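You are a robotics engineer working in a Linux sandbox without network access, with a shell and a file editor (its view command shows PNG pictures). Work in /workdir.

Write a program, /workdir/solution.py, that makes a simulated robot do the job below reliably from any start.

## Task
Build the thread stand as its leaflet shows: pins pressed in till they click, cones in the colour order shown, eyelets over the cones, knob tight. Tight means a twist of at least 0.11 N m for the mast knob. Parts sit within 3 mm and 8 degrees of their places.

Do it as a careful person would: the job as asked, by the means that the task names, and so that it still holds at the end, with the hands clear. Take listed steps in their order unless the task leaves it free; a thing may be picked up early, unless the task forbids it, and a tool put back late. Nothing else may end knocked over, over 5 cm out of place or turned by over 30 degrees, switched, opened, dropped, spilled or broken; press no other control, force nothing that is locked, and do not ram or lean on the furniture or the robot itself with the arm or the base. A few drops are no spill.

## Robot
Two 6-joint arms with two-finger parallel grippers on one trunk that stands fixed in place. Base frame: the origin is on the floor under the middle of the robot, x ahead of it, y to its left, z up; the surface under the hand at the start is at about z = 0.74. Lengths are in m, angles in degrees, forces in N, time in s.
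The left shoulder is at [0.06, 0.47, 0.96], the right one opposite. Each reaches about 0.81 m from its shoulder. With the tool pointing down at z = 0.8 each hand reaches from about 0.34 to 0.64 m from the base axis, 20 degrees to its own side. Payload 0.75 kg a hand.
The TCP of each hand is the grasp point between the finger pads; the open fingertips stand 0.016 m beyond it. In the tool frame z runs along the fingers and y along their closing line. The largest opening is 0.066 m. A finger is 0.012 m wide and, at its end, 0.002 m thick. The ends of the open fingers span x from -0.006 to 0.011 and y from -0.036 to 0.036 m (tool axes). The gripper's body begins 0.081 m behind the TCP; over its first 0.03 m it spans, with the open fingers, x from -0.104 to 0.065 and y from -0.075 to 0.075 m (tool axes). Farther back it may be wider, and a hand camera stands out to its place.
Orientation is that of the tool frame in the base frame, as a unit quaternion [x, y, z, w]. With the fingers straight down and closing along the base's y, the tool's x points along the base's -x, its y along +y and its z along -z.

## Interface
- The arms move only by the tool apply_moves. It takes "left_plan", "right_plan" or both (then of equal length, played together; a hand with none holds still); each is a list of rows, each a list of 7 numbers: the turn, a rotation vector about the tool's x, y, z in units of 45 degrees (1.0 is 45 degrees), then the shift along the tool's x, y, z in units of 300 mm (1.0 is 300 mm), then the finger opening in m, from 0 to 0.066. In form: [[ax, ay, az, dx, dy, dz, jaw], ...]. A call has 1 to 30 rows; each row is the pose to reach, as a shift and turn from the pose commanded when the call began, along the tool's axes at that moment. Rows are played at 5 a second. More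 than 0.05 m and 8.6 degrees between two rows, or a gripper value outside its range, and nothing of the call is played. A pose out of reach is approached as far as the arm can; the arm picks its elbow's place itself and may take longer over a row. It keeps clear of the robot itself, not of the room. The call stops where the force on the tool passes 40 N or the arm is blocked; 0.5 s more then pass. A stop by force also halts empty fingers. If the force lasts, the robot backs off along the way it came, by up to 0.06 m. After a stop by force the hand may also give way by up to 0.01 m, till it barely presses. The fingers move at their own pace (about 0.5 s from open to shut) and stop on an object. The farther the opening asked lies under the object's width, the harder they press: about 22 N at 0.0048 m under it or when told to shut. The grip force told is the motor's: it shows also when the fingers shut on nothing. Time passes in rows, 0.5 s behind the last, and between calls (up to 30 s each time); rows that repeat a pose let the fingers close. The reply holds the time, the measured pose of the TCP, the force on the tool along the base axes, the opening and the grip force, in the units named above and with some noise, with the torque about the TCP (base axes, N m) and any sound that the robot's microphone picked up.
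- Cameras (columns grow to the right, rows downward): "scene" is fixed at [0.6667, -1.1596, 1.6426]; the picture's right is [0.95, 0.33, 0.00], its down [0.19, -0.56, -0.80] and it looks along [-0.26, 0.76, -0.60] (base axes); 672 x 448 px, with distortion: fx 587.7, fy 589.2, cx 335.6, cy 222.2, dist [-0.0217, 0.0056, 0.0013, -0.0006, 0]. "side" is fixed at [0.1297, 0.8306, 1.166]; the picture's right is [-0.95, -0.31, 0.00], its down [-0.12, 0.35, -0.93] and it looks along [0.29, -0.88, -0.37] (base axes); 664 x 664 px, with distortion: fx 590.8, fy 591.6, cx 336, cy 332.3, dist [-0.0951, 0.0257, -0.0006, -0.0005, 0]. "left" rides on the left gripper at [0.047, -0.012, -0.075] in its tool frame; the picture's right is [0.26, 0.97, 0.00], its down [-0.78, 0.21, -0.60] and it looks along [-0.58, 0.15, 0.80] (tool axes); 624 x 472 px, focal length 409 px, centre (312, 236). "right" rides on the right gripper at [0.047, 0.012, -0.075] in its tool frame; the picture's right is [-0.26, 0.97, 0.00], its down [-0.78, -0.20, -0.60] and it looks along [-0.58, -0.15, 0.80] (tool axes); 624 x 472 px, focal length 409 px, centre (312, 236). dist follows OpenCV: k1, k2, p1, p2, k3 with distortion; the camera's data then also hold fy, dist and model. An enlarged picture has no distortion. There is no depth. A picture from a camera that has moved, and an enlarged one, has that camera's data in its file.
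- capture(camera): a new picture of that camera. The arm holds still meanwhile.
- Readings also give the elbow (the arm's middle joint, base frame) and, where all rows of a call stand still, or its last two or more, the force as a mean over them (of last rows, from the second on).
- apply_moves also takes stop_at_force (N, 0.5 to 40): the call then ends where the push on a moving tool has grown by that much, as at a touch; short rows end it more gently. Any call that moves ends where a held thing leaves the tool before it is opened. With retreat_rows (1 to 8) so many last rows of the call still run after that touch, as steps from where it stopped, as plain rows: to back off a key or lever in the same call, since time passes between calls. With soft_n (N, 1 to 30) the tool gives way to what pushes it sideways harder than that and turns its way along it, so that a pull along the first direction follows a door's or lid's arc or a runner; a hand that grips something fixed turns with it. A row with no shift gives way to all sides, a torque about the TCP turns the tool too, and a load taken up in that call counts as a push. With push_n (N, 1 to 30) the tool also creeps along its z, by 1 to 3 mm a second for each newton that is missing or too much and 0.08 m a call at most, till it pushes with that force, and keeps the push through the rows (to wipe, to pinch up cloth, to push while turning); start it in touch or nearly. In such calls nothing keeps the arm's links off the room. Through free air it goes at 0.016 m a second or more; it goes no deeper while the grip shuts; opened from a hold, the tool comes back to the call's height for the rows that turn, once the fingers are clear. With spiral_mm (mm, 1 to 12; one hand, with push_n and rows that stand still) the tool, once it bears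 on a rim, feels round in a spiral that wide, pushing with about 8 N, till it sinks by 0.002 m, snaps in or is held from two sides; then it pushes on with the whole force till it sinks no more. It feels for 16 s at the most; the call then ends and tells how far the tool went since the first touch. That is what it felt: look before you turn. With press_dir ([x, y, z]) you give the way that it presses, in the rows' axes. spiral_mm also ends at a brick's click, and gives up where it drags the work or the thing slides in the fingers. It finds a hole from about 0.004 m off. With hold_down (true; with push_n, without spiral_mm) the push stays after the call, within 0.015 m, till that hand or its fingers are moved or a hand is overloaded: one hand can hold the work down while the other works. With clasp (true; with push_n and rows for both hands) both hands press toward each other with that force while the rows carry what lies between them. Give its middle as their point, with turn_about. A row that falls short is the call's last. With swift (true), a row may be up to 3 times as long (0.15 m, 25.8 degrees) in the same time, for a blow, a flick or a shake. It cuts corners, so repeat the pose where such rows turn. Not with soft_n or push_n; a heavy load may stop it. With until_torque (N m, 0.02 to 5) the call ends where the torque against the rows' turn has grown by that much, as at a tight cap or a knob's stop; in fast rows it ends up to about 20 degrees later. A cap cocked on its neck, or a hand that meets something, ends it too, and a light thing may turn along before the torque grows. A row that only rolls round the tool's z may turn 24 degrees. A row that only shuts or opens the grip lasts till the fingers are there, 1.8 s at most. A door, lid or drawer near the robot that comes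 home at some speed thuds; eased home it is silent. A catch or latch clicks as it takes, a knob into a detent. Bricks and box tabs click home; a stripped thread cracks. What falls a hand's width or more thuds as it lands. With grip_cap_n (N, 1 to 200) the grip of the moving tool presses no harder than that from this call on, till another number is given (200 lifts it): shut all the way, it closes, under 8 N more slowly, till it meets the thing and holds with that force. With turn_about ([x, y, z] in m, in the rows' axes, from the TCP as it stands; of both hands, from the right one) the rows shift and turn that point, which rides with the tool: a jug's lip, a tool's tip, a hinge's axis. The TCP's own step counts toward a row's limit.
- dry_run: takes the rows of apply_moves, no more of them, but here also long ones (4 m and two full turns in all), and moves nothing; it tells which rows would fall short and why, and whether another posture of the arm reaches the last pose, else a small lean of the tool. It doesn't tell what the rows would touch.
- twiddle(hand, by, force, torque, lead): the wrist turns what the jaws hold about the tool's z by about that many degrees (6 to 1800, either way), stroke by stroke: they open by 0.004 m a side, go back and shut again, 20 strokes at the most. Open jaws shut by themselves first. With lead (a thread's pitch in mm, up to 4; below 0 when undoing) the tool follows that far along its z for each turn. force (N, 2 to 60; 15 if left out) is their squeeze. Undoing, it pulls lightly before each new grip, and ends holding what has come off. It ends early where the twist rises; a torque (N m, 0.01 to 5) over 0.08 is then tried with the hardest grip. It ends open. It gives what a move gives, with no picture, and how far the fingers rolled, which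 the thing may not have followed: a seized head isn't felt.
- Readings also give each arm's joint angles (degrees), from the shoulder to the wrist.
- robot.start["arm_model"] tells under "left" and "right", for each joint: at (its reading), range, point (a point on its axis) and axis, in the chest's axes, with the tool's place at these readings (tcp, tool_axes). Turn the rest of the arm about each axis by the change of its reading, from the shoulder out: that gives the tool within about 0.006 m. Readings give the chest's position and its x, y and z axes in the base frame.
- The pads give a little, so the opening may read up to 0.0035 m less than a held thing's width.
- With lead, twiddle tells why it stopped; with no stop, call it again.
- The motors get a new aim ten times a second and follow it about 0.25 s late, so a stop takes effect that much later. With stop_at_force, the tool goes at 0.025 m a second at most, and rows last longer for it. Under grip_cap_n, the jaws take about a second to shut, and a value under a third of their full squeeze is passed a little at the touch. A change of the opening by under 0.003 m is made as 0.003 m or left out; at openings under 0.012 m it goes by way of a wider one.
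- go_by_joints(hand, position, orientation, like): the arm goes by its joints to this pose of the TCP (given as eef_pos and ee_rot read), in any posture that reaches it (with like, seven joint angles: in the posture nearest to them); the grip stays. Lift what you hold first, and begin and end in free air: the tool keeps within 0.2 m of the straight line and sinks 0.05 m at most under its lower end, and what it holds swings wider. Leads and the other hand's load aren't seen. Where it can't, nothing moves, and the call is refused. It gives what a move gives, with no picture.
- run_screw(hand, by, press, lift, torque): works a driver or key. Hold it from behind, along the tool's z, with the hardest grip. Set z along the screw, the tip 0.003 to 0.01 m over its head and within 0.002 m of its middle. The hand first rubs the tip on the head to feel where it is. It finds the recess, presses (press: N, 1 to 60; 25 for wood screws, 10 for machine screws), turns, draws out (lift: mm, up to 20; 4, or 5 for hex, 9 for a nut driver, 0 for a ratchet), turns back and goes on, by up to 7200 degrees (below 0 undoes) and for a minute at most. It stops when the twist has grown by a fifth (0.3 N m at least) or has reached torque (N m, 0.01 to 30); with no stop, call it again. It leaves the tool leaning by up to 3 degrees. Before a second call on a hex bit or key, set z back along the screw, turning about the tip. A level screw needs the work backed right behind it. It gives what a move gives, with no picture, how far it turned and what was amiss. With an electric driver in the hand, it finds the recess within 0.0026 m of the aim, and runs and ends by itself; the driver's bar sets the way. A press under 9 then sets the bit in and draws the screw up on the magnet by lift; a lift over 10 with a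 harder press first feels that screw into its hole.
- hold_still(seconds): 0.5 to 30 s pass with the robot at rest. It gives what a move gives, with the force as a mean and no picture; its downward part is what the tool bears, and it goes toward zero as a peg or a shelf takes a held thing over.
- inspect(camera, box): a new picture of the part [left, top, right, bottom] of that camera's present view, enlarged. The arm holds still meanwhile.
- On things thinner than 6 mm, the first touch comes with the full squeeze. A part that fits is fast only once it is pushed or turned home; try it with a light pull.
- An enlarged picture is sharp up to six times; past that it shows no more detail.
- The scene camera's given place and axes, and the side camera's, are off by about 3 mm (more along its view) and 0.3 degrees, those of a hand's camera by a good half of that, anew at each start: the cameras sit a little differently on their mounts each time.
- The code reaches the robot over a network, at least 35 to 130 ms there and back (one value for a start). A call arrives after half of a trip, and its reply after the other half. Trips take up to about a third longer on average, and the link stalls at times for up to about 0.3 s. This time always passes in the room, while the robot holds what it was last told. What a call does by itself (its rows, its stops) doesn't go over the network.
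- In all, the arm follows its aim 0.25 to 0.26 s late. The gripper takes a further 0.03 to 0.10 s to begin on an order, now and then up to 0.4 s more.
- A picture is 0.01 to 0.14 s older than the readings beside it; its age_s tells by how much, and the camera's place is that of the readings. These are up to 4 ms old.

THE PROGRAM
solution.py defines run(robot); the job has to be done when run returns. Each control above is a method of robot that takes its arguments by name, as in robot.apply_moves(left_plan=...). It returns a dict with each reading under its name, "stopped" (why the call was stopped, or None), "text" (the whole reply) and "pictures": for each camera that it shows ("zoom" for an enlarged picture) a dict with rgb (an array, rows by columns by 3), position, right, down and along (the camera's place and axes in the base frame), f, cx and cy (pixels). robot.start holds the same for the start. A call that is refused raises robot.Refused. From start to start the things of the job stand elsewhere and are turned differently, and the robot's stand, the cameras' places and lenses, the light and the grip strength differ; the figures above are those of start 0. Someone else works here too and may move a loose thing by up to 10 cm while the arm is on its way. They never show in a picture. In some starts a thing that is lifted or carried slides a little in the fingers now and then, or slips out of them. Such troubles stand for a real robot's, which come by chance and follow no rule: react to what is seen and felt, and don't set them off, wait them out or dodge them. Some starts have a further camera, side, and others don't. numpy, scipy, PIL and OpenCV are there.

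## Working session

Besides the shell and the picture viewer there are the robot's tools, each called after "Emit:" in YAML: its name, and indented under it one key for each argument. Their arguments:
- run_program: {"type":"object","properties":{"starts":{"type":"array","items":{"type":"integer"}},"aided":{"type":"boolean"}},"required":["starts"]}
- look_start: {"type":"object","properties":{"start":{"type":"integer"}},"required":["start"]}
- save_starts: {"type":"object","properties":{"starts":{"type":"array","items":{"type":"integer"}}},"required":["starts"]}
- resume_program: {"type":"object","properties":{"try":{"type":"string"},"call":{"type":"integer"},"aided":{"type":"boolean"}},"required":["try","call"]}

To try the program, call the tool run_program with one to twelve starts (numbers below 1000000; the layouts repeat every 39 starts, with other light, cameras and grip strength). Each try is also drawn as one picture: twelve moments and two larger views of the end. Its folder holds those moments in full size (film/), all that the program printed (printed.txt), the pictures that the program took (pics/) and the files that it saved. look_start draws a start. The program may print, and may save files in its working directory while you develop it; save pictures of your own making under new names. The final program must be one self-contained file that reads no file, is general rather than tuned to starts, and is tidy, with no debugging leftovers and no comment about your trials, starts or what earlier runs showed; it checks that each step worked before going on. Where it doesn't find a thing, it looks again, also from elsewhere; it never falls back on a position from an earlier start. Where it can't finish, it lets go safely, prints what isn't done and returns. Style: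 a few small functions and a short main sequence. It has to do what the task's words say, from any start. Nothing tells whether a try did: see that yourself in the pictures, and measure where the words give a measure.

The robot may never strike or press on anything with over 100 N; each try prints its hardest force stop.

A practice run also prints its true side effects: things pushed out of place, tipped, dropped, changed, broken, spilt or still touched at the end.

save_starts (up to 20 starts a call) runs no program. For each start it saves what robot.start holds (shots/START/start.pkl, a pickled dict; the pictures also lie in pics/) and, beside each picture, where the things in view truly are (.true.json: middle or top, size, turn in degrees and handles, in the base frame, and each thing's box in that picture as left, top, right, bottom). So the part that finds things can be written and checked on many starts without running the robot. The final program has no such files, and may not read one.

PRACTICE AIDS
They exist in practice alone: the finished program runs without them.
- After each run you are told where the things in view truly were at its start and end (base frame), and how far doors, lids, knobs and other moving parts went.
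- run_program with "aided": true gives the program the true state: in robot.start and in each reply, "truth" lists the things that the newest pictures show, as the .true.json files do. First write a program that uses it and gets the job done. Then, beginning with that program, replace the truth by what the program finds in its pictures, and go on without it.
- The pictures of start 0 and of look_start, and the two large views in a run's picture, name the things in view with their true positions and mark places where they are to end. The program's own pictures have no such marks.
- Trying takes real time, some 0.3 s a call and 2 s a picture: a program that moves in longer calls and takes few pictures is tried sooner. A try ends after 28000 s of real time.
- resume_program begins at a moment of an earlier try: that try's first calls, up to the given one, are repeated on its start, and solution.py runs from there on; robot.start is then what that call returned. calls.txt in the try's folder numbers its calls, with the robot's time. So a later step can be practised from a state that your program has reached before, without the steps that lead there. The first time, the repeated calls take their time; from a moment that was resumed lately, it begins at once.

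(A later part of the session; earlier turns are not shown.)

```bash
cd /workdir; cat src/a_geometry.py src/b_shapes.py
```

```text
"""Builds the thread stand of the leaflet with two arms and their hand cameras."""
from collections import namedtuple
from contextlib import suppress
from copy import copy
from functools import cache, cached_property
from itertools import pairwise, permutations, product
from types import SimpleNamespace

import cv2
import numpy as np
from numpy.linalg import inv, norm
from scipy.sparse.csgraph import dijkstra
from scipy.spatial.distance import cdist
from scipy.spatial.transform import Rotation

DEG, MM = np.pi / 180, 1e-3
X, Y, Z = np.eye(3)
TABLE, TABLE_EDGE, OPEN = .74, -.225, .066


class Trouble(Exception):
    """A step did not work out."""


# ---------------------------------------------------------------- geometry

def shift(p):
    pose = np.tile(np.eye(4), np.shape(p)[:-1] + (1, 1))
    pose[..., :3, 3] = p
    return pose


def spin(axis, angle):
    i, j = (axis + 1) % 3, (axis + 2) % 3
    pose = np.tile(np.eye(4), np.shape(angle) + (1, 1))
    pose[..., i, i] = pose[..., j, j] = np.cos(angle)
    pose[..., j, i], pose[..., i, j] = np.sin(angle), -np.sin(angle)
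    return pose


def twist(v):
    pose = shift(v[:3])
    pose[:3, :3] = cv2.Rodrigues(np.array(v[3:], float))[0]
    return pose


def untwist(pose):
    return np.concatenate([pose[..., :3, 3], Rotation.from_matrix(pose[..., :3, :3]).as_rotvec()], -1)


def carry(pose, points):
    return points @ pose[..., :3, :3].swapaxes(-1, -2) + pose[..., None, :3, 3]


def unit(v):
    return v / np.maximum(norm(v, axis=-1, keepdims=True), 1e-12)


def heading(v):
    return np.arctan2(v[..., 1], v[..., 0])


def wrap(angle):
    return (angle + np.pi) % (2 * np.pi) - np.pi


def pointing(point, azimuth, tilt):
    """Tool pose at a point, with the fingers leaning from straight down toward an azimuth."""
    return shift(point) @ spin(2, azimuth) @ spin(1, np.pi - tilt)


def slopes(function, x, step=1e-5):
    here = function(x)
    return np.stack([(function(x + step * e) - here) / step for e in np.eye(len(x))], -1)


# -------------------------------------------------------------- kinematics

SHOULDERS = {'left': np.array([.06, .47, .96]), 'right': np.array([.06, -.47, .96])}
UPPER, FORE, HAND = np.array([.05955, 0, .3]), .3, .19974
LINKS = [(2, 0 * Z), (1, 0 * Z), (1, UPPER), (2, FORE * Z), (1, 0 * Z), (2, 0 * Z)]
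CRANK = np.arctan2(UPPER[0], UPPER[2])
LOWEST, HIGHEST = np.array([[-150, -98, 27, -165, 10, -165], [150, 69.5, 172, 165, 121, 165]]) * DEG
MASSES = [(1, .79, .75 * UPPER), (2, .32, .106 * Z), (3, .41, -.049 * Z), (4, .115, .047 * Z),
          (5, .74, np.array([-.019, 0, .105]))]


def chain(root, q):
    """Poses of the six joints and of the tool, from the pose of the shoulder."""
    poses = [root]
    for k, (axis, offset) in enumerate(LINKS):
        poses.append(poses[-1] @ shift(offset) @ spin(axis, q[..., k]))
    return poses[1:] + [poses[-1] @ shift(HAND * Z)]


def levers(poses, point):
    """How fast a point that rides with the tool moves with each joint."""
    return np.stack([np.cross(pose[..., :3, axis], point - pose[..., :3, 3])
                     for pose, (axis, _) in zip(poses, LINKS)], -1)


def weight_torques(q):
    poses, torques = chain(np.eye(4), q), np.zeros(np.shape(q))
    for link, mass, at in MASSES:
        centre = poses[link][..., :3, :3] @ at + poses[link][..., :3, 3]
        for k in range(1, link + 1):
            axis, lever = poses[k][..., :3, LINKS[k][0]], centre - poses[k][..., :3, 3]
            torques[..., k] += 9.81 * mass * (axis[..., 1] * lever[..., 0] - axis[..., 0] * lever[..., 1])
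    return torques


def solve(root, tool):
    """Joint angles for tool poses; the elbow comes out straight where they are out of reach."""
    tool = inv(root) @ tool
    wrist = tool[..., :3, 3] - HAND * tool[..., :3, 2]
    waist, upper = heading(wrist), norm(UPPER)
    bend = np.arccos(np.clip(((wrist ** 2).sum(-1) - upper ** 2 - FORE ** 2) / (2 * upper * FORE), -1, 1))
    lean = (np.arctan2(norm(wrist[..., :2], axis=-1), wrist[..., 2])
            - np.arctan2(FORE * np.sin(bend), upper + FORE * np.cos(bend)))
    rest = spin(1, -lean - bend) @ spin(2, -waist) @ tool
    return np.stack([waist, lean - CRANK, bend + CRANK, heading(rest[..., :, 2]),
                     np.arccos(np.clip(rest[..., 2, 2], -1, 1)), np.arctan2(rest[..., 2, 1], -rest[..., 2, 0])], -1)


def reachable(q):
    return ((q > LOWEST) & (q < HIGHEST)).all(-1)


# ------------------------------------------------------------------ belief

class Belief:
    """One Kalman filter over the arms' reading errors and the poses of all things."""

    def __init__(self):
        self.x, self.cov = np.zeros(0), np.zeros((0, 0))

    def add(self, sigmas):
        slots = len(self.x) + np.arange(len(sigmas))
        self.x, self.cov = np.pad(self.x, (0, len(slots))), np.pad(self.cov, (0, len(slots)))
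        self.fade(slots, sigmas)
        return slots

    def fade(self, slots, sigmas, keep=0.):
        """Forgets these values, or all but a share of them."""
        self.x[slots] *= keep
        self.cov[slots] *= keep
        self.cov[:, slots] *= keep
        self.cov[slots, slots] += (1 - keep ** 2) * np.square(sigmas)

    def predict(self, pose_of, slots):
        """A pose that depends on these values, its slopes and its covariance."""
        def varied(values):
            x = self.x.copy()
            x[slots] = values
            return untwist(inv(pose) @ pose_of(x))
        pose, jacobian = pose_of(self.x), np.zeros((6, len(self.x)))
        jacobian[:, slots] = slopes(varied, self.x[slots])
        return pose, jacobian, jacobian @ self.cov @ jacobian.T + np.diag(np.repeat([.1 * MM, .02 * DEG], 3) ** 2)

    def correct(self, jacobian, before, change, after):
        gain = self.cov @ jacobian.T @ inv(before)
        self.x += gain @ change
        self.cov -= gain @ (before - after) @ gain.T
        self.cov = (self.cov + self.cov.T) / 2


# ------------------------------------------------------------------ shapes
# An edge point is a row of five vectors: its place, its direction, the normals of the two faces that
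# meet there, and the way in which the colour changes on leaving the thing (zero where any way will do).

ANY, DARK = np.zeros(3), np.ones(3) / 3
COOL = np.array([1, -.5, -.5])


def edge_rows(*columns):
    return np.stack(np.broadcast_arrays(*columns), -2).reshape(-1, 5, 3)


def around(count, offset=0.):
    angle = (np.arange(count) + offset) * 2 * np.pi / count
    return np.stack([np.cos(angle), np.sin(angle), 0 * angle], -1)


def stroke(a, b, spacing, most=36):
    count = int(np.clip(norm(b - a, axis=-1).max() / spacing, 2, most))
    return a + np.multiply.outer((np.arange(count) + .5) / count, b - a)


def lathe(profile, tint, at=(0, 0, 0), foot=True):
    """Edges and bulk of a round body, from its (radius, height) pairs in mm, bottom up."""
    (r, z), at = np.array(profile).T * MM, np.array(at) * MM
    faces = np.r_[[[0, -1]], unit(np.c_[np.diff(z), -np.diff(r)]), [[0, 1]]]
    edges = []
    for k in range(not foot, len(r)):
        out = around(int(np.clip(r[k] / (.4 * MM), 14, 56)))
        below, above = (out * a + Z * b for a, b in faces[k:k + 2])
        edges.append(edge_rows(at + out * r[k] + Z * z[k], np.cross(Z, out), below, above, tint))
    for k in range(len(r) - 1):
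        a, b = (at + around(60) * r[i] + Z * z[i] for i in (k, k + 1))
        sides = (around(60, half) * faces[k + 1, 0] + Z * faces[k + 1, 1] for half in (-.5, .5))
        edges.append(edge_rows(stroke(a, b, 2.5 * MM), unit(b - a), *sides, tint))
    bulk = [[*(at + Z * (z[k] + z[k + 1]) / 2), 0, 0, (z[k + 1] - z[k]) / 2, max(r[k:k + 2])] for k in range(len(r) - 1)]
    return np.concatenate(edges), bulk, []


def block(low, high, tint, foot=True):
    """Edges and bulk of a box between two corners in mm."""
    middle, half = (np.add(high, low) * MM / 2, np.subtract(high, low) * MM / 2)
    edges = []
    for k, a, b in product(range(3), (-1, 1), (-1, 1)):
        along, first, second = np.roll(np.eye(3), -k, 0) * [[1], [a], [b]]
        if foot or (first + second)[2] >= 0:
            centre = middle + (first + second) * half
            edges.append(edge_rows(stroke(centre - along * half, centre + along * half, 1.5 * MM, 140), along, first, second, tint))
    return np.concatenate(edges), [[*middle, *half, 0]], []


def hole(at, size, square=False, tint=DARK):
    """The rim of a hole in a top face; its half width and place are in mm."""
    out = around(4 if square else 16)
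    along = np.cross(Z, out)
    rim = stroke(out - along, out + along, .3) if square else out
    probes = (at + np.r_[around(6) * (size + 3.5), [0 * Z]]) * MM if tint is DARK else []
    return edge_rows((at + rim * size) * MM, along, Z + out * 1e-3, 0 * Z, tint), [], probes


class Shape:
    """A part's edges, its bulk as rounded boxes, its dark holes and its colour against the table's."""

    def __init__(self, *pieces, paint=(0, 0, 0)):
        self.edges, self.bulk, self.holes = (np.array([row for piece in pieces for row in piece[k]]) for k in range(3))
        self.span, self.paint = norm(self.edges[:, 0], axis=1).max(), np.array(paint)
        self.middle = (self.edges[:, 0].min(0) + self.edges[:, 0].max(0)) / 2 / MM
        self.end_for_end = shift(2 * MM * self.middle) @ spin(0, np.pi)
        self.girth, self.round = norm(self.edges[:, 0, :2], axis=1).max(), all(row[6] for row in self.bulk)

    def resting(self, tilt):
        """Its pose on a level when it has tipped over by so many degrees."""
        points = carry(spin(1, tilt * DEG), self.edges[:, 0])
        return shift(-np.r_[points[:, :2].mean(0), points[:, 2].min()] * bool(tilt)) @ spin(1, tilt * DEG)

    def outline(self, eye):
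        """Places, directions, outward directions and tints of the edge points that face an eye."""
        place, along, first, second, tint = self.edges.transpose(1, 0, 2)
        facing = [((eye - place) * face).sum(1) > 0 for face in (first, second)]
        crease = facing[0] & facing[1] & ((first * second).sum(1) < .5)
        keep = (facing[0] != facing[1]) | crease
        outward = np.where(second.any(1)[:, None], first + second, first * [1, 1, 0])
        return place[keep], along[keep], unit(outward[keep]), (tint * ~crease[:, None])[keep]

    def distance(self, points):
        gap = np.abs(points[..., None, :] - self.bulk[:, :3]) - self.bulk[:, 3:6]
        side = norm(np.maximum(gap[..., :2], 0), axis=-1) + np.minimum(gap[..., :2].max(-1), 0) - self.bulk[:, 6]
        return (np.hypot(np.maximum(side, 0), np.maximum(gap[..., 2], 0))
                + np.minimum(np.maximum(side, gap[..., 2]), 0)).min(-1)

    def hides(self, eye, points):
        """Whether the bulk lies between an eye and each point."""
        half = self.bulk[:, 3:6] + .9 * self.bulk[:, 6:] * (X + Y) - .5 * MM
        rays = (eye - points)[:, None] + 1e-9
        middle, reach = (self.bulk[:, :3] - points[:, None]) / rays, np.abs(half / rays)
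        return (np.maximum((middle - reach).max(-1), .01) < np.minimum((middle + reach).min(-1), 1)).any(-1)


def cone(paint):
    return Shape(lathe([(24.8, 4), (27.8, 16), (21.5, 96), (13, 104)], ANY, foot=False),
                 lathe([(11.5, 104), (11.3, 110)], ANY, foot=False), hole((0, 0, 110), 8.8), paint=paint)


ROW = (129, 43, -43, -129)
HOLES = [np.array([0, y, 22]) for y in ROW]
SOCKET, PEG = np.array([60, 0, 22]), np.array([60, -129, 22])
BASE = Shape(block((-42, -170, 0), (78, 170, 22), COOL, foot=False), hole(SOCKET, 6.1, square=True),
             *(hole(at, 4.1) for at in HOLES), lathe([(2.5, 0), (2.5, 18)], ANY, PEG, foot=False), paint=(.04, -.12, -.06))
RACK = Shape(block((-35, -122, 0), (35, 122, 33.5), -COOL, foot=False), paint=(-.2, .27, .27))
PIN = Shape(lathe([(2.5, 0), (4, 1.5), (4, 101.5), (2.5, 103)], ANY))
PAD = Shape(lathe([(28.8, 0), (28.85, 7.2), (28, 8)], DARK), hole((0, 0, 8), 5.5, tint=ANY), paint=(-.95, -.03, -.12))
HOLDER = Shape(lathe([(20.85, 0), (21.35, 5.5), (17.7, 33), (15.1, 36.9)], COOL), hole((0, 0, 36.9), 4.5), paint=(-.24, -.69, -.27))
BOBBIN = Shape(lathe([(10.5, 0), (10.5, 9)], ANY), hole((0, 0, 9), 3.1), paint=(-.18, -.02, -.08))
MAST = Shape(block((-5.8, -5.8, 0), (5.8, 5.8, 199), ANY), block((-4, -4, 199), (4, 4, 211), ANY, foot=False),
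             lathe([(3, 211), (3, 222.8), (1.8, 224)], ANY, foot=False))
RODS = (PIN, MAST)
CONES = {'pink': cone((.08, .38, -.2)), 'red': cone((-.56, 1.23, -.16)), 'purple': cone((-.32, .33, -.69)),
         'cream': cone((.22, .02, .05))}
BAR = Shape(block((-9, -140, 0), (9, 140, 12), ANY), hole((0, 0, 12), 4.3, square=True),
            *(block((-53, y - 4, 0), (-9, y + 4, 4.4), ANY) for y in ROW),
            *(lathe([(6.7, 0), (6.7, 4.8)], -COOL, (-60, y, 0)) for y in ROW), paint=(.26, -.02, -.065))
KNOB = Shape(lathe([(12.1, 3.2), (12.1, 13.6)], DARK), hole((0, 0, 13.8), 3.2, tint=ANY), paint=(-.85, -.04, -.1))
LEAFLET = Shape((block((0, -210, 0), (.1, 210, 297), ANY)[0], block((0, -210, 0), (90, 210, 297), ANY)[1], []))
TABLETOP = Shape(block((0, 0, -1), (1, 1, 1), ANY))
PLATFORM = Shape(block((-400, -900, 0), (158, 900, 842), ANY))
UNSEEN = Shape(block((450, -700, 0), (850, 700, 250), ANY), block((200, -700, 0), (850, 700, 120), ANY))
SURROUNDINGS = Shape(block((370, -900, 0), (600, 900, 255), ANY), block((-250, 580, 0), (400, 900, 130), ANY),
                     block((80, 580, 0), (400, 900, 280), ANY))

# A finger's corners from the tip to the root, and its carriage; y counts from half the opening.
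FINGER = np.array([[-1.3, .6, 16], [8.6, .6, 16], [8.6, 2.1, 16], [-1.3, 2.1, 16],
                   [-21.4, 5.7, -41.4], [19.3, 5.7, -41.4], [19.3, 30.2, -41.4], [-21.4, 30.2, -41.4]]) * MM
FINGERTIP, FINGER_PAD = np.array([[5.5, 0, 15], [3, 0, 5]]) * MM
CARRIAGE = np.array(list(product((-24, 22), (4, 50), (-48, -70)))) * MM


def open_fingers():
    """The edges of the open fingers as their own camera sees them."""
    pieces = []
    for side, (first, second, share) in product((-1, 1), [(0, 1, 1), (0, 4, .6), (2, 6, .4)]):
        corners = (FINGER + Y * OPEN / 2) * [1, side, 1]
        a, b = corners[first], corners[first] + share * (corners[second] - corners[first])
        eye = unit([.047, 0, -.075] - a)
        out = np.cross(eye, unit(b - a))
        out *= np.sign(out @ (a - corners.mean(0)))
        pieces.append((edge_rows(stroke(a, b, MM), unit(b - a), .1 * out + eye, .1 * out - eye, DARK), [], []))
    return Shape(*pieces)
```

```bash
cd /workdir; cat src/c_vision.py
```

```text
# ------------------------------------------------------------------ vision

TONES = np.array([[1, 3, 0], [1, -3, 3], [1, 0, -3]], np.float32) / 3
SIZE_ERROR = .2 * MM


def camera_pose(picture):
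    pose = shift(picture['position'])
    pose[:3, :3] = Rotation.from_matrix(np.transpose([picture[k] for k in ('right', 'down', 'along')])).as_matrix()
    return pose


class Thing:
    """A part whose pose is estimated: in the room, on another thing or in a hand."""

    def __init__(self, cell, name, shape):
        self.cell, self.belief, self.name, self.shape = cell, cell.belief, name, shape
        self.slots, self.origin, self.parent = cell.belief.add(np.zeros(6)), shift(-Z), None
        self.seat, self.placed, self.ends_unknown = None, False, False
        cell.things.append(self)

    def suppose(self, pose, sigmas, parent=None):
        """Starts afresh from a pose that may be off by so many mm and degrees along its parent's axes."""
        self.origin, self.parent = (inv(parent.pose()) @ pose if parent else pose), parent
        self.belief.fade(self.slots, np.repeat([MM, DEG], 3) * sigmas)

    def loosen(self, sigmas):
        """Allows for a move by so many mm and degrees since the thing was last seen."""
        self.belief.cov[self.slots, self.slots] += (np.repeat([MM, DEG], 3) * sigmas) ** 2

    @property
    def known(self):
        return self.origin[2, 3] > -1

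    @property
    def squash(self):
        """The share of its width that a felt pad keeps between the fingers."""
        return min((self.parent.gap + .4 * MM) / .0574, 1) if self.shape is PAD and isinstance(self.parent, Arm) else 1

    def ancestry(self):
        """The places in the belief on which the pose depends."""
        return np.r_[self.slots, self.parent.ancestry()] if self.parent else self.slots

    def local(self, x=None):
        pivot = FINGERTIP if isinstance(self.parent, Arm) else self.origin[:3, 3]
        return shift(pivot) @ twist((self.belief.x if x is None else x)[self.slots]) @ shift(-pivot) @ self.origin

    def pose(self, x=None):
        return self.parent.pose(x) @ self.local(x) if self.parent else self.local(x)

    def point(self, at=(0, 0, 0)):
        return carry(self.pose(), np.array([at]) * MM)[0]

    def distance(self, points):
        return self.shape.distance(carry(inv(self.pose()), np.atleast_2d(points)))


class View:
    """A picture of a hand camera."""

    def __init__(self, arm, picture):
        self.arm, self.rgb = arm, picture['rgb']
        self.image = cv2.GaussianBlur(self.rgb.astype(np.float32), (0, 0), .8)
        self.f, self.centre = picture['f'], np.array([picture['cx'], picture['cy']]) - .5
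        self.size = np.array(self.rgb.shape[1::-1])
        self.q, self.gap = solve(arm.read_root, camera_pose(picture) @ inv(arm.read_mount)), arm.gap
        self.other_hand = body(arm.other, arm.other.joints(), arm.other.gap, loaded=False)
        self.mask_fingers()

    def mask_fingers(self):
        self.clear = np.ones(self.rgb.shape[:2], np.uint8)
        for side, part in product((-1, 1), (FINGER, CARRIAGE)):
            corners = self.pixels(carry(inv(self.arm.mount()), (part + Y * self.gap / 2) * [1, side, 1]))
            cv2.fillConvexPoly(self.clear, cv2.convexHull(np.clip(corners, -2e4, 2e4).astype(np.int32)), 0)
        self.clear = cv2.erode(self.clear, np.ones((3, 3), np.uint8), iterations=int(self.f / 100))

    def camera(self, x=None):
        return self.arm.pose(x, self.q) @ self.arm.mount(x)

    def pixels(self, points):
        return points[..., :2] / np.maximum(points[..., 2:], 2 * MM) * self.f + self.centre

    def enlarged(self, point, half):
        """A new picture of the part that reaches so far round a point."""
        at = carry(inv(self.camera()), point[None])[0]
        size = self.size * np.clip(2 * half * self.f / abs(at[2]) / self.size[1], 1 / 6, .99)
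        corner = np.clip(self.pixels(at) - size / 2, 0, self.size - size - .01)
        return self.arm.snap([*corner, *(corner + size)])

    def sample(self, image, uv):
        flat = uv.astype(np.float32).reshape(-1, max(uv.shape[-2], 1), 2)
        values = cv2.remap(image, flat, None, cv2.INTER_LINEAR) if flat.size else np.zeros(0)
        return values.reshape(uv.shape[:-1] + image.shape[2:])

    def tones(self, uv):
        """Lightness and two hues at these pixels, against those of the table."""
        return np.log(self.sample(self.image, uv) + 6) @ TONES - self.arm.table_tone

    @cached_property
    def streaks(self):
        """How clearly something thin stands out at each pixel; negative at known things and at the blocks' rims."""
        cell, grey, disc = self.arm.cell, np.log(self.image.mean(-1) + 6), np.ones((13, 13), np.uint8)
        thin = cv2.morphologyEx(grey, cv2.MORPH_CLOSE, disc) - cv2.morphologyEx(grey, cv2.MORPH_OPEN, disc)
        (uv, spots), known = self.on_level(TABLE), 1 - self.clear
        taken = ~in_sight(cell, self.camera()[:3, 3], spots, self.other_hand, [cell.base, cell.rack])
        taken |= (cell.rest.distance(spots) < .04) | (carry(inv(cell.rest.pose()), spots)[:, 0] < TABLE_EDGE)
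        taken |= np.min([thing.distance(spots) for thing in cell.parts[2:]], 0) < .012
        for block, share in product([cell.base, cell.rack], (0, 1, 2)):
            level = block.shape.bulk[0, 2]
            spots = self.on_level(TABLE + share * level)[1] * (X + Y) + (TABLE + level) * Z
            taken |= np.abs(block.distance(spots)) < 4 * MM
        known[uv[taken, 1], uv[taken, 0]] = 1
        return np.where(cv2.dilate(known, disc[:7, :7]), np.float32(-1), np.clip(thin / .2 - .3, 0, 1))

    def on_level(self, z):
        """A grid of the picture's clear pixels, and where their rays meet a level."""
        camera, uv = self.camera(), np.argwhere(self.clear[::4, ::4])[:, ::-1] * 4
        rays = (uv - self.centre) / self.f @ camera[:3, :2].T + camera[:3, 2]
        return uv, camera[:3, 3] + rays * (z - camera[2, 3]) / np.minimum(rays[:, 2:], -.01)

    def shows(self, points, but=()):
        """Which points, in the camera's frame, are in the picture with nothing known before them."""
        uv, camera = self.pixels(points), self.camera()
        seen = (self.sample(self.clear, uv) > 0) & ((uv > 3) & (uv < self.size - 4)).all(1)
        seen[seen] = in_sight(self.arm.cell, camera[:3, 3], carry(camera, points[seen]), self.other_hand, but)
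        return seen

    def count(self, thing):
        return len(self.edges(thing, inv(self.camera()) @ thing.pose())[0])

    def edges(self, thing, pose):
        """A thing's edge points in view: in its own frame, in pixels, their normals and their tints."""
        place, along, outward, tint = thing.shape.outline(inv(pose)[:3, 3])
        place = place * [1, thing.squash, 1]
        uv, ahead, outside = (self.pixels(carry(pose, place + 1e-4 * step)) for step in (0, along, outward))
        normal = unit(ahead - uv) @ [[0, 1], [-1, 0]]
        normal *= np.sign(((outside - uv) * normal).sum(1))[:, None]
        seen = np.flatnonzero(((uv > 0) & (uv < self.size)).all(1))
        seen = seen[::len(seen) // 300 + 1]
        seen = seen[self.shows(carry(pose, place[seen]), [thing])]
        return place[seen], uv[seen], normal[seen], tint[seen]


def in_sight(cell, eye, points, balls, but=()):
    """Which points an eye sees past some balls and the known things."""
    rays, centres = unit(points - eye), balls[0] - eye
    along = np.clip(rays @ centres.T, 0, norm(points - eye, axis=1)[:, None])
    seen = ((centres ** 2).sum(1) - 2 * along * (rays @ centres.T) + along ** 2 > (1.15 * balls[1]) ** 2).all(1)
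    for thing in cell.parts:
        if thing not in but and thing.known and seen.any():
            back = inv(thing.pose())
            seen[seen] = ~thing.shape.hides(carry(back, eye[None])[0], carry(back, points[seen]))
    return seen


def tones_on(views, thing, groups):
    """The tones of groups of points on a thing, as the pictures show them."""
    tones = np.ma.masked_all((len(views), groups.size // 3, 3))
    for view, tone in zip(views, tones):
        points = carry(inv(view.camera()) @ thing.pose(), groups.reshape(-1, 3))
        seen = view.shows(points, [thing])
        tone[seen] = view.tones(view.pixels(points[seen]))
    return np.ma.median(tones.reshape(-1, *groups.shape), (0, 2)).filled(np.nan)


def contrast(change, tint):
    return np.where(tint.any(-1), (change * tint).sum(-1), norm(change, axis=-1) / 3 ** .5)


def rough_fit(view, thing, pose, root):
    """Tries poses over the likely range; returns the best, in standard deviations, and the step in pixels."""
    place, uv, normal, tint = (a[::len(a) // 150 + 1] for a in view.edges(thing, pose))
    moves = slopes(lambda w: view.pixels(carry(pose @ twist(root @ w), place)), np.zeros(6))
    _, spans, ways = np.linalg.svd((moves * normal[..., None]).sum(1), full_matrices=False)
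    spans = 3.5 * spans[:4] / np.sqrt(len(uv) / 2)
    step = next(s for s in 1.5 * 1.15 ** np.arange(60) if np.prod(2 * np.round(spans / s) + 1) < 12000)
    trials = np.array(list(product(*(np.arange(-round(s / step), round(s / step) + 1) * step * 3.5 / s for s in spans))))
    trials = trials[norm(trials, axis=1) < 4] @ ways[:4]
    image = cv2.GaussianBlur(view.image, (0, 0), .45 * step)
    at = uv + (moves @ trials.T).transpose(2, 0, 1)
    strength = contrast(view.sample(image, at + .8 * step * normal) - view.sample(image, at - .8 * step * normal), tint)
    score = (np.tanh(strength / 12) * view.sample(view.clear, at)).mean(1) - .004 * (trials ** 2).sum(1)
    return trials[score.argmax()], step


def nearest_edges(view, uv, normal, tint, reach):
    """For each point, how far along its normal the picture's edge lies, and how sure that is."""
    steps = np.arange(-reach - 1, reach + 2)[:, None]
    profile = sum(view.sample(view.image, (uv + k * normal @ [[0, 1], [-1, 0]])[:, None] + steps * normal[:, None])
                  for k in (-1, 0, 1)) / 3
    strength = contrast((profile[:, 2:] - profile[:, :-2]) / 2, tint[:, None])
    best = np.clip((strength * np.exp(-.7 * (steps[1:-1, 0] / reach) ** 2)).argmax(1), 1, 2 * reach - 1)
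    a, b, c = (strength[np.arange(len(uv)), best + k] for k in (-1, 0, 1))
    offset = best - reach + np.clip((a - c) / 2 / np.minimum(a - 2 * b + c, -1e-6), -1, 1)
    return offset, np.clip((b - 1) / 3, 0, 1) * (b >= np.maximum(a, c))


def align(view, thing, pose, spread):
    """Fits a thing to a picture: the change of its pose, its new covariance and the share of edges met."""
    root = np.linalg.cholesky(spread)
    if len(view.edges(thing, pose)[0]) < 12:
        return None, None, 0
    w, step = rough_fit(view, thing, pose, root)
    slack = np.hypot(.5, .12 * MM * view.f / norm(pose[:3, 3]))
    for reach in np.ceil(np.geomspace(max(2.5 * step, 4 * slack), 4 * slack, 5)).astype(int):
        place, uv, normal, tint = view.edges(thing, pose @ twist(root @ w))
        if len(uv) < 12:
            return None, None, 0
        miss, sure = nearest_edges(view, uv, normal, tint, reach)
        rates = slopes(lambda v: (view.pixels(carry(pose @ twist(root @ v), place)) * normal).sum(1), w)
        for scale in (1, .5, .3):
            weight = sure / (1 + (miss / (scale * reach)) ** 2) ** 2 / slack ** 2 * min(1, 60 / len(uv))
            certainty = rates.T @ (rates * weight[:, None]) + np.eye(6)
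            change = np.linalg.solve(certainty, rates.T @ (weight * miss) - w)
            w, miss = w + change, miss - rates @ change
    met = sure * (np.abs(miss) < 3 * slack)
    TRACE(view, uv + normal * (rates @ change)[:, None], met, w)  # dev
    return root @ w, root @ inv(certainty) @ root.T, met.mean() * (norm(w) < 6)


def measure(view, thing, least=.45):
    """Corrects the belief by how a thing shows in a picture; gives the share of its edges met, if enough."""
    slots = np.union1d(view.arm.ancestry(), thing.ancestry())
    pose, jacobian, spread = thing.belief.predict(lambda x: inv(view.camera(x)) @ thing.pose(x), slots)
    zoom = np.r_[inv(pose)[:3, 3], 0 * Z] * SIZE_ERROR / max(thing.shape.girth, .012)
    spread += np.outer(zoom, zoom) + np.diag(thing.cell.caution ** 2)
    change, after, share = align(view, thing, pose, spread)
    NOTE(thing, share, change, after, least)  # dev
    if share >= least:
        thing.belief.correct(jacobian, spread, change, after)
    return share * (share >= least)


def calibrate(arm, views):
    """Finds how a camera sits on its hand, from where it shows the open fingers, and how it shows the table."""
    view, fingers = copy(views[0]), SimpleNamespace(shape=open_fingers(), squash=1)
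    view.image, view.shows = np.max([v.image for v in views], 0), lambda points, _: points[:, 2] > 0
    view.clear = np.ones_like(view.clear)
    pose, jacobian, spread = arm.belief.predict(lambda x: inv(arm.mount(x)), arm.mount_slots)
    change, after, share = align(view, fingers, pose, spread)
    fingers.name = 'fingers'; NOTE(fingers, share, change, after, .6)  # dev
    if share > .6:
        arm.belief.correct(jacobian, spread, change, after + np.diag(np.repeat([.4 * MM, .1 * DEG], 3) ** 2))
    tones = []
    for view in views:
        view.mask_fingers()
        uv, spots = view.on_level(TABLE)
        tones.append(view.tones(uv)[(np.abs(spots[:, :2] - [.44, 0]) < [.15, .55]).all(1)])
    arm.table_tone = np.median(np.concatenate(tones), 0)


def probes(shape, rest, level, random):
    """Points inside a resting thing, on the level around it and in its holes."""
    cloud = random.uniform(shape.edges[:, 0].min(0), shape.edges[:, 0].max(0), (3000, 3))
    inside = carry(rest, cloud[shape.distance(cloud) < -2 * MM])
    cloud = random.uniform(-1, 1, (60000, 3)) * (shape.span + .02) * (X + Y)
    gap = np.min([shape.distance(carry(inv(rest), cloud + Z * z)) for z in (4 * MM, 20 * MM)], 0)
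    holes = carry(rest, shape.holes) if len(shape.holes) == 7 and rest[2, 2] > .9 else np.zeros((0, 3))
    return np.r_[inside[:24], cloud[np.argsort(np.abs(gap - 5 * MM - .1 * shape.span))[:21]], holes] + level * Z


def likeness(view, shape, ground, points, spots):
    """How well a picture bears out that a thing rests at each spot (x, y, turn), and how much of it it would show."""
    back, marks = inv(view.camera()), np.zeros((2, len(spots)))
    places = spots * (X + Y) + TABLE * Z
    near = view.sample(view.clear, view.pixels(carry(back, places[:, None] + shape.span * around(5)))).any(1)
    near |= view.sample(view.clear, view.pixels(carry(back, places + points[-1, 2] * Z))) > 0
    if near.any():
        poses = (back @ shift(places[near]) @ spin(2, spots[near, 2])).astype(np.float32)
        uv = view.pixels(carry(poses, points.astype(np.float32)))
        seen, found = view.sample(view.clear, uv), view.tones(uv)
        lights = np.sort(np.where(seen[:, 24:45], found[:, 24:45, 0], 9), 1)
        found[..., 0] -= lights[np.arange(len(uv)), seen[:, 24:45].sum(1) // 2, None]
        body = np.exp(-(((found[:, :24] - shape.paint) / ([.35, .08, .08] + .25 * np.abs(shape.paint))) ** 2).sum(-1))
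        ring = np.exp(-(((found[:, 24:45] - ground.paint * (Y + Z)) / [.35, .07, .07]) ** 2).sum(-1))
        if shape in RODS:
            streaks = view.sample(view.streaks, uv)
            seen, body, ring = seen * (streaks >= 0), streaks[:, :24], (1 - streaks[:, 24:45]) ** 2
        hole = np.clip(1.5 * (np.sort(found[:, 45:-1, 0])[:, 1] - found[:, -1, 0]), .15, 1) if len(points) > 45 else 1
        shown = seen[:, :24].mean(1) * np.sqrt(seen[:, 24:45].mean(1)) * seen[:, 45:].all(1)
        marks[:, near] = (body * seen[:, :24]).mean(1) * np.sqrt((ring * seen[:, 24:45]).mean(1)) * hole * (shown > 0), shown
    return marks


def sightings(cell, views, shape, middle, reach, tilt=0, ground=TABLETOP):
    """Scores and poses, best first, for a thing of this shape that rests on some ground within reach of a point."""
    def score(spots):
        borne_out, shown = sum(likeness(view, shape, ground, points, spots) for view in views)
        return borne_out / (shown + .5)

    rest, level = shape.resting(tilt), 2 * ground.bulk[0, 2]
    points, pool = probes(shape, rest, level, cell.random), np.zeros((1, 3))
    for view in views:
        spots = view.on_level(TABLE + points[-1, 2])[1]
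        spots[:, 2] = cell.random.uniform(-np.pi, np.pi, len(spots))
        spots = np.r_[spots[(np.abs(spots[:, :2] - middle[:2]) < reach).all(1)], pool[:1]]
        pool = np.r_[pool, spots[np.argsort(-likeness(view, shape, ground, points, spots)[0])[:200]]]
    spots = apart(pool, score(pool), .1 * shape.span + 2 * MM)[:80]
    for size in np.geomspace(.15 * shape.span, MM, 8):
        steps = cell.random.normal(0, size, (12, len(spots), 3)) * [1, 1, 1 / shape.span]
        trials = spots + steps * (np.arange(12) > 0)[:, None, None]
        scores = score(trials.reshape(-1, 3)).reshape(12, -1)
        spots = trials[scores.argmax(0), np.arange(len(spots))]
    spots = apart(spots, scores.max(0), .02)
    SIGHT(np.c_[score(spots), spots] if len(spots) else [])  # dev
    return score(spots), shift(spots * (X + Y) + (TABLE + level) * Z) @ spin(2, spots[:, 2]) @ rest


def apart(spots, scores, distance):
    """The spots that score, best first, without those near a better one."""
    spots = spots[np.argsort(-scores)[:(scores > .03).sum()]]
    return spots[~np.tril(cdist(spots[:, :2], spots[:, :2]) < distance, -1).any(1)]
```

```bash
cd /workdir; cat src/d_arm.py src/e_plan.py
```

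```text
# -------------------------------------------------------------------- arms

STIFFNESS = np.array([43, 380, 380, 76, 100, 10.4])
FRICTION = np.array([.26, .2, .48, .14, .13, .35]) * DEG
DRIFT = np.full(6, .04 * DEG)


def fill(low, high, radius):
    """Balls (x, y, z, radius) that fill a box given in mm."""
    rows = [np.linspace(a + radius, b - radius, int(np.ceil((b - a - 2 * radius) / (1.5 * radius))) + 1)
            for a, b in zip(low, high)]
    return np.array([[*p, radius] for p in product(*rows)]) * MM


FINGER_BALLS = np.r_[np.array([[3.7 - .08 * d + x * (3 + .15 * d), 1.3 + .29 * d, 16 - d, 1.6 + .2 * d] for x in (-1, 0, 1)
                               for d in (1.5, 5, 10, 16, 24, 34, 46, 58)]) * MM, fill((-26, 2, -74), (24, 48, -48), 13)]
HAND_BALLS = np.r_[fill((-30, -77, -96), (30, 77, -68), 14), fill((-38, -36, -235), (34, 36, -90), 36),
                   fill((-116, -27, -131), (-36, 27, -85), 16), fill((40, -24, -92), (66, 24, -68), 11)]


class Arm:
    """One arm. Its joint angles are the true ones as far as they are known, unless called readings."""

    def __init__(self, cell, side):
        robot, belief = cell.robot, cell.belief
        self.cell, self.robot, self.belief, self.side = cell, robot, belief, side
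        self.shoulder, self.read_root = SHOULDERS[side], shift(SHOULDERS[side])
        self.signs = np.array([1, 1, 1, 1, 1, 1] if side == 'right' else [-1, 1, 1, -1, 1, -1])
        self.offset_slots, self.drift_slots = belief.add(np.full(6, 1.5 * DEG)), belief.add(DRIFT)
        self.flex_slots = belief.add(np.array([0, .05, .15, .2, .3, .2]) * DEG)
        self.mount_slots = belief.add(np.repeat([2 * MM, .2 * DEG], 3))
        self.root_slots = belief.add([0, 3 * MM, 4 * MM, .25 * DEG, .25 * DEG, 0])
        self.jaw, self.clicked, self.table_tone = OPEN, False, np.zeros(3)
        self.took_at, self.mishaps = None, 0
        self.take(robot.start)
        self.read_mount = inv(self.read_pose) @ camera_pose(robot.start['pictures'][side])
        self.aim, self.doubt = self.reading - self.sag(self.reading), np.full(6, 30.)

    def take(self, reply):
        self.reply, self.gap = reply, reply[self.side + '_finger_gap']
        self.read_pose = shift(reply[self.side + '_eef_pos'])
        self.read_pose[:3, :3] = Rotation.from_quat(reply[self.side + '_ee_rot']).as_matrix()
        q = np.delete(reply[self.side + '_joint angles'], 2) * DEG * self.signs
        poses = chain(self.read_root, q)
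        self.reading = q + np.linalg.pinv(levers(poses, poses[-1][:3, 3])) @ (self.read_pose - poses[-1])[:3, 3]
        self.clicked |= 'snap' in str(reply.get('heard'))
        self.force = np.array(reply.get(self.side + '_mean force', reply[self.side + '_contact_force']))  # dev

    @property
    def held(self):
        return next((thing for thing in self.cell.parts if thing.parent is self), None)

    def ancestry(self):
        return np.arange(self.offset_slots[0], self.root_slots[-1] + 1)

    def error(self, q, x=None):
        x = self.belief.x if x is None else x
        return x[self.offset_slots] + x[self.drift_slots] + x[self.flex_slots] * weight_torques(q)

    def joints(self, x=None, reading=None):
        reading = self.reading if reading is None else reading
        return reading + self.error(reading, x)

    def root(self, x=None):
        return self.read_root @ twist((self.belief.x if x is None else x)[self.root_slots])

    def mount(self, x=None):
        return self.read_mount @ twist((self.belief.x if x is None else x)[self.mount_slots])

    def pose(self, x=None, reading=None):
        return chain(self.root(x), self.joints(x, reading))[-1]

    def sag(self, q):
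        return weight_torques(q) / STIFFNESS

    def friction(self, q):
        return FRICTION + np.abs(self.sag(q)) * [0, .43, 0, 0, 0, 0]

    def send(self, aims, **options):
        """Plays the motors' aims as rows; tells whether nothing stopped them."""
        for first in range(0, len(aims), 30):
            part = aims[first:first + 30]
            steps = untwist(inv(chain(self.read_root, self.aim)[-1]) @ chain(self.read_root, part)[-1])
            rows = np.c_[steps[:, 3:] / (45 * DEG), steps[:, :3] / .3, np.full(len(part), self.jaw)]
            before, self.aim = self.reading, part[-1].copy()
            self.take(self.robot.apply_moves(**{self.side + '_plan': rows.tolist()}, **options))
            self.belief.fade(self.drift_slots, DRIFT, np.exp(-norm(self.reading - before) / .4))
            self.doubt += .15 + 8 * norm(self.reading - before)
            if stopped := self.reply['stopped']:
                self.aim, self.doubt = self.reading.copy(), np.full(6, 30.)
                SHOW(self, 'STOPPED')  # dev
            if (thing := self.held) and ('left the tool' in str(stopped) or self.gap < .6 * HANDLING[thing.shape].width):
                thing.suppose(thing.pose(), 0)
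                raise Trouble(f'the {thing.name} slipped out')
            if stopped:
                return False
        return True

    def follow(self, *legs, push=0 * Z, free=True, **options):
        """Moves along legs of (joint angles, pace), making up for sag and friction, pushing with a force."""
        aims, start = [self.aim], self.reading
        for path, pace in legs:
            wanted = np.vstack([start, path - self.error(path - self.error(path))])
            wanted = in_rows(wanted, pace)
            ways = np.tanh(np.diff(wanted, axis=0) / (.015 * DEG))
            aims += [*(wanted[1:] - self.sag(wanted[1:]) + ways * self.friction(wanted[1:]))]
            aims, start = aims + aims[-1:] * (pace > .1), wanted[-1]
        poses = chain(self.read_root, start)
        aims = np.array(aims) + np.outer(np.arange(len(aims)) > 0, push @ levers(poses, poses[-1][:3, 3]) / STIFFNESS)
        arrived = self.send(in_rows(aims, 1.15, thin=False)[1:], **options)
        LAG(self, wanted, ways, arrived and free)  # dev
        if arrived and free:
            self.learn(ways[-1], pace < .1)
        return arrived

    def learn(self, ways, slow):
        """Corrects where the motors are thought to aim by where the joints came to rest."""
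        lag, friction = self.reading - self.sag(self.reading) - self.aim, self.friction(self.reading)
        dragged = (np.abs(ways) > .9) & slow
        surprise = np.where(dragged, lag + ways * friction, lag - np.clip(lag, -1.3 * friction, 1.3 * friction))
        gain = self.doubt / (self.doubt + 1)
        self.aim, self.doubt = self.aim + gain * surprise, np.where(dragged, gain, self.doubt)

    def line(self, goal, start=None):
        """Joint angles along the straight way to a tool pose."""
        start = self.pose() if start is None else start
        step = untwist(inv(start) @ goal)
        count = int(max(norm(step[:3]) / .01, norm(step[3:]) / (3 * DEG))) + 1
        return solve(self.root(), np.array([start @ twist(step * (k + 1) / count) for k in range(count)]))

    def slide(self, goal, pace=.6, **options):
        return self.follow((self.line(goal), pace), **options)

    def settle(self, goal, within, at=0 * Z, tries=4, legs=()):
        """Eases down to a pose, all joints on the move, until a point of the tool is near its place or rests on something."""
        q, above = solve(self.root(), np.array([goal, shift(5 * MM * Z) @ goal]))
        run_up = above - np.where(q - above > -.02 * DEG, .35, -.35) * DEG
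        miss = 0 * Z
        for _ in range(tries):
            self.follow(*legs, (run_up, .6), (np.linspace(run_up, q, 2)[1:], .075))
            before, miss, legs = miss, carry(goal - self.pose(), at[None])[0], ()
            SHOW(self, 'settle', goal)  # dev
            if norm(miss[:2]) < within[0] and abs(miss[2]) < within[1] or max(before[2], miss[2]) < -8 * MM:
                break
        if norm(miss) > .012:
            raise Trouble(f'the {self.side} hand does not get to its place')

    def grip(self, opening, **options):
        self.jaw = float(np.clip(opening, 0, OPEN))
        return self.send(np.array([self.aim]), **options)

    def snap(self, box=None):
        if box is None:
            return View(self, self.robot.capture(camera=self.side)['pictures'][self.side])
        return View(self, self.robot.inspect(camera=self.side, box=[float(v) for v in box])['pictures']['zoom'])


def in_rows(path, pace, thin=True):
    """Spreads a path of joint angles into steps that one row may take."""
    tools = chain(np.eye(4), path)[-1]
    steps = untwist(inv(tools[:-1]) @ tools[1:])
    sizes = np.maximum.reduce([norm(steps[:, :3], axis=1) / .04, norm(steps[:, 3:], axis=1) / (7 * DEG),
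                               np.abs(np.diff(path, axis=0)).max(1) / (7 * DEG)]) / pace + 1e-9
    marks = np.r_[0, np.cumsum(sizes if thin else np.ceil(sizes))]
    at = np.linspace(0, marks[-1], int(np.ceil(marks[-1])) + 1)
    return np.stack([np.interp(at, marks, column) for column in path.T], -1)


# ---------------------------------------------------------------- planning

FOREARM_BALLS = np.array([[0, 0, z, .04] for z in np.arange(0, .31, .05)])
ROOM, SELF_GUARD = .025, .018
TRAVEL = np.array([.55, .55, .4, .2, .25, .15])


def balls_of(thing):
    """Balls that fill a held thing, in the tool's frame."""
    balls = np.concatenate([fill((c - h) / MM, (c + h) / MM, np.clip(h.min() / MM, 4, 14)) for c, h in
                            ((row[:3], np.maximum(row[3:6] + row[6] * (X + Y), 4 * MM)) for row in thing.shape.bulk)])
    balls = balls[thing.shape.distance(balls[:, :3]) < -.25 * balls[:, 3]]
    return np.c_[carry(thing.local(), balls[:, :3]), balls[:, 3]]


def body(arm, q, opening, loaded=True):
    """Centres and radii of balls that fill the forearm and hand, with what it holds."""
    fingers = [(FINGER_BALLS + [0, opening / 2, 0, 0]) * [1, side, 1, 1] for side in (-1, 1)]
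    hand = np.concatenate([HAND_BALLS, *fingers] + ([balls_of(arm.held)] if arm.held and loaded else []))
    poses = chain(arm.root(), q)
    return (np.concatenate([carry(poses[-1], hand[:, :3]), carry(poses[2], FOREARM_BALLS[:, :3])], -2),
            np.r_[hand[:, 3], FOREARM_BALLS[:, 3]])


def gaps(arm, q, opening, skip=(), loaded=True):
    """How far each ball of the arm stays from all that is known, up to a limit, and the balls' radii."""
    centres, sizes = body(arm, q, opening, loaded)
    radii = np.broadcast_to(sizes, centres.shape[:-1])
    as_read = body(arm, q - arm.error(q), opening, loaded)[0]
    gap = np.minimum(np.minimum(centres[..., 2] - TABLE, PLATFORM.distance(as_read) - SELF_GUARD) - radii, 2 * ROOM)
    for thing in arm.cell.things:
        if thing.parent is not arm and thing not in skip:
            pose = thing.pose()
            near = ((centres - pose[:3, 3]) ** 2).sum(-1) < (thing.shape.span + radii + 2 * ROOM) ** 2
            gap[near] = np.minimum(gap[near], thing.shape.distance(carry(inv(pose), centres[near])) - radii[near])
    others, widths = body(arm.other, arm.other.joints(), arm.other.gap, loaded=False)
    near = (np.abs(centres - (others.max(0) + others.min(0)) / 2) < np.ptp(others, axis=0) / 2 + .12).all(-1)
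    gap[near] = np.minimum(gap[near], (cdist(centres[near], others) - widths).min(1) - radii[near])
    return gap, sizes


def clearance(arm, q):
    return gaps(arm, q, max(arm.gap, arm.jaw))[0].min(-1)


def waypoints(arm, ends, count):
    """Random postures that lie between two others, but higher and nearer to the shoulder."""
    random = arm.cell.random
    blend = np.clip(random.uniform(-.5, 1.5, (count, 1)), 0, 1)
    offsets = random.uniform((-.25, -.1, 0), (.03, .2, .3), (count, 3)) * random.uniform(.15, 1, (count, 1))
    tools = shift(offsets * np.sign(arm.shoulder)) @ chain(arm.root(), ends[0] + blend * (ends[1] - ends[0]))[-1]
    q = solve(arm.root(), tools)
    return q[reachable(q)]


def shortest_path(nodes, free):
    """The nodes on a short way from the first to the second over free links, if there is one."""
    lengths = cdist(nodes, nodes)
    links = lengths * (lengths <= np.sort(lengths)[:, :14].max(1)[:, None])
    while (before := dijkstra(links, directed=False, indices=1, return_predecessors=True)[1])[0] >= 0:
        path = [0]
        while path[-1] != 1 and free(path[-1], before[path[-1]]):
            path.append(before[path[-1]])
        if path[-1] == 1:
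            return path
        links[path[-1], before[path[-1]]] = links[before[path[-1]], path[-1]] = 0


def route(arm, goal, room=ROOM, count=300):
    """Legs of a way to a goal on which nothing is touched."""
    @cache
    def free(a, b):
        q = np.linspace(nodes[a], nodes[b], int(norm((nodes[a] - nodes[b]) * TRAVEL) / .012) + 4)
        needed = np.minimum((end_room - 3 * MM + 200 * room ** 2 * cdist(q * TRAVEL, ends * TRAVEL)).min(1), room)
        return all((clearance(arm, q[k::3]) > needed[k::3]).all() for k in range(3))

    nodes = ends = np.array([arm.joints(), goal])
    end_room, legs = clearance(arm, ends), []
    if end_room[1] < -3 * MM or not reachable(goal):
        raise Trouble(f'the {arm.side} arm cannot get there')
    if free(0, 1):
        return [(np.linspace(*ends, 12)[1:], 1.)]
    spots = waypoints(arm, ends, count)
    nodes = np.r_[ends, spots[clearance(arm, spots) > room]]
    if not (path := shortest_path(nodes * TRAVEL, free)):
        if room < .01:
            raise Trouble(f'no free way for the {arm.side} arm')
        return route(arm, goal, .6 * room, count + 100)
    while path[1:]:
        last = next(k for k in range(len(path) - 1, 0, -1) if free(path[0], path[k]))
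        legs, path = legs + [(np.linspace(nodes[path[0]], nodes[path[last]], 12)[1:], 1.)], path[last:]
    return legs


def go(arm, tool):
    if not arm.follow(*route(arm, solve(arm.root(), tool))):
        raise Trouble(f'the {arm.side} arm was stopped on its way')
```

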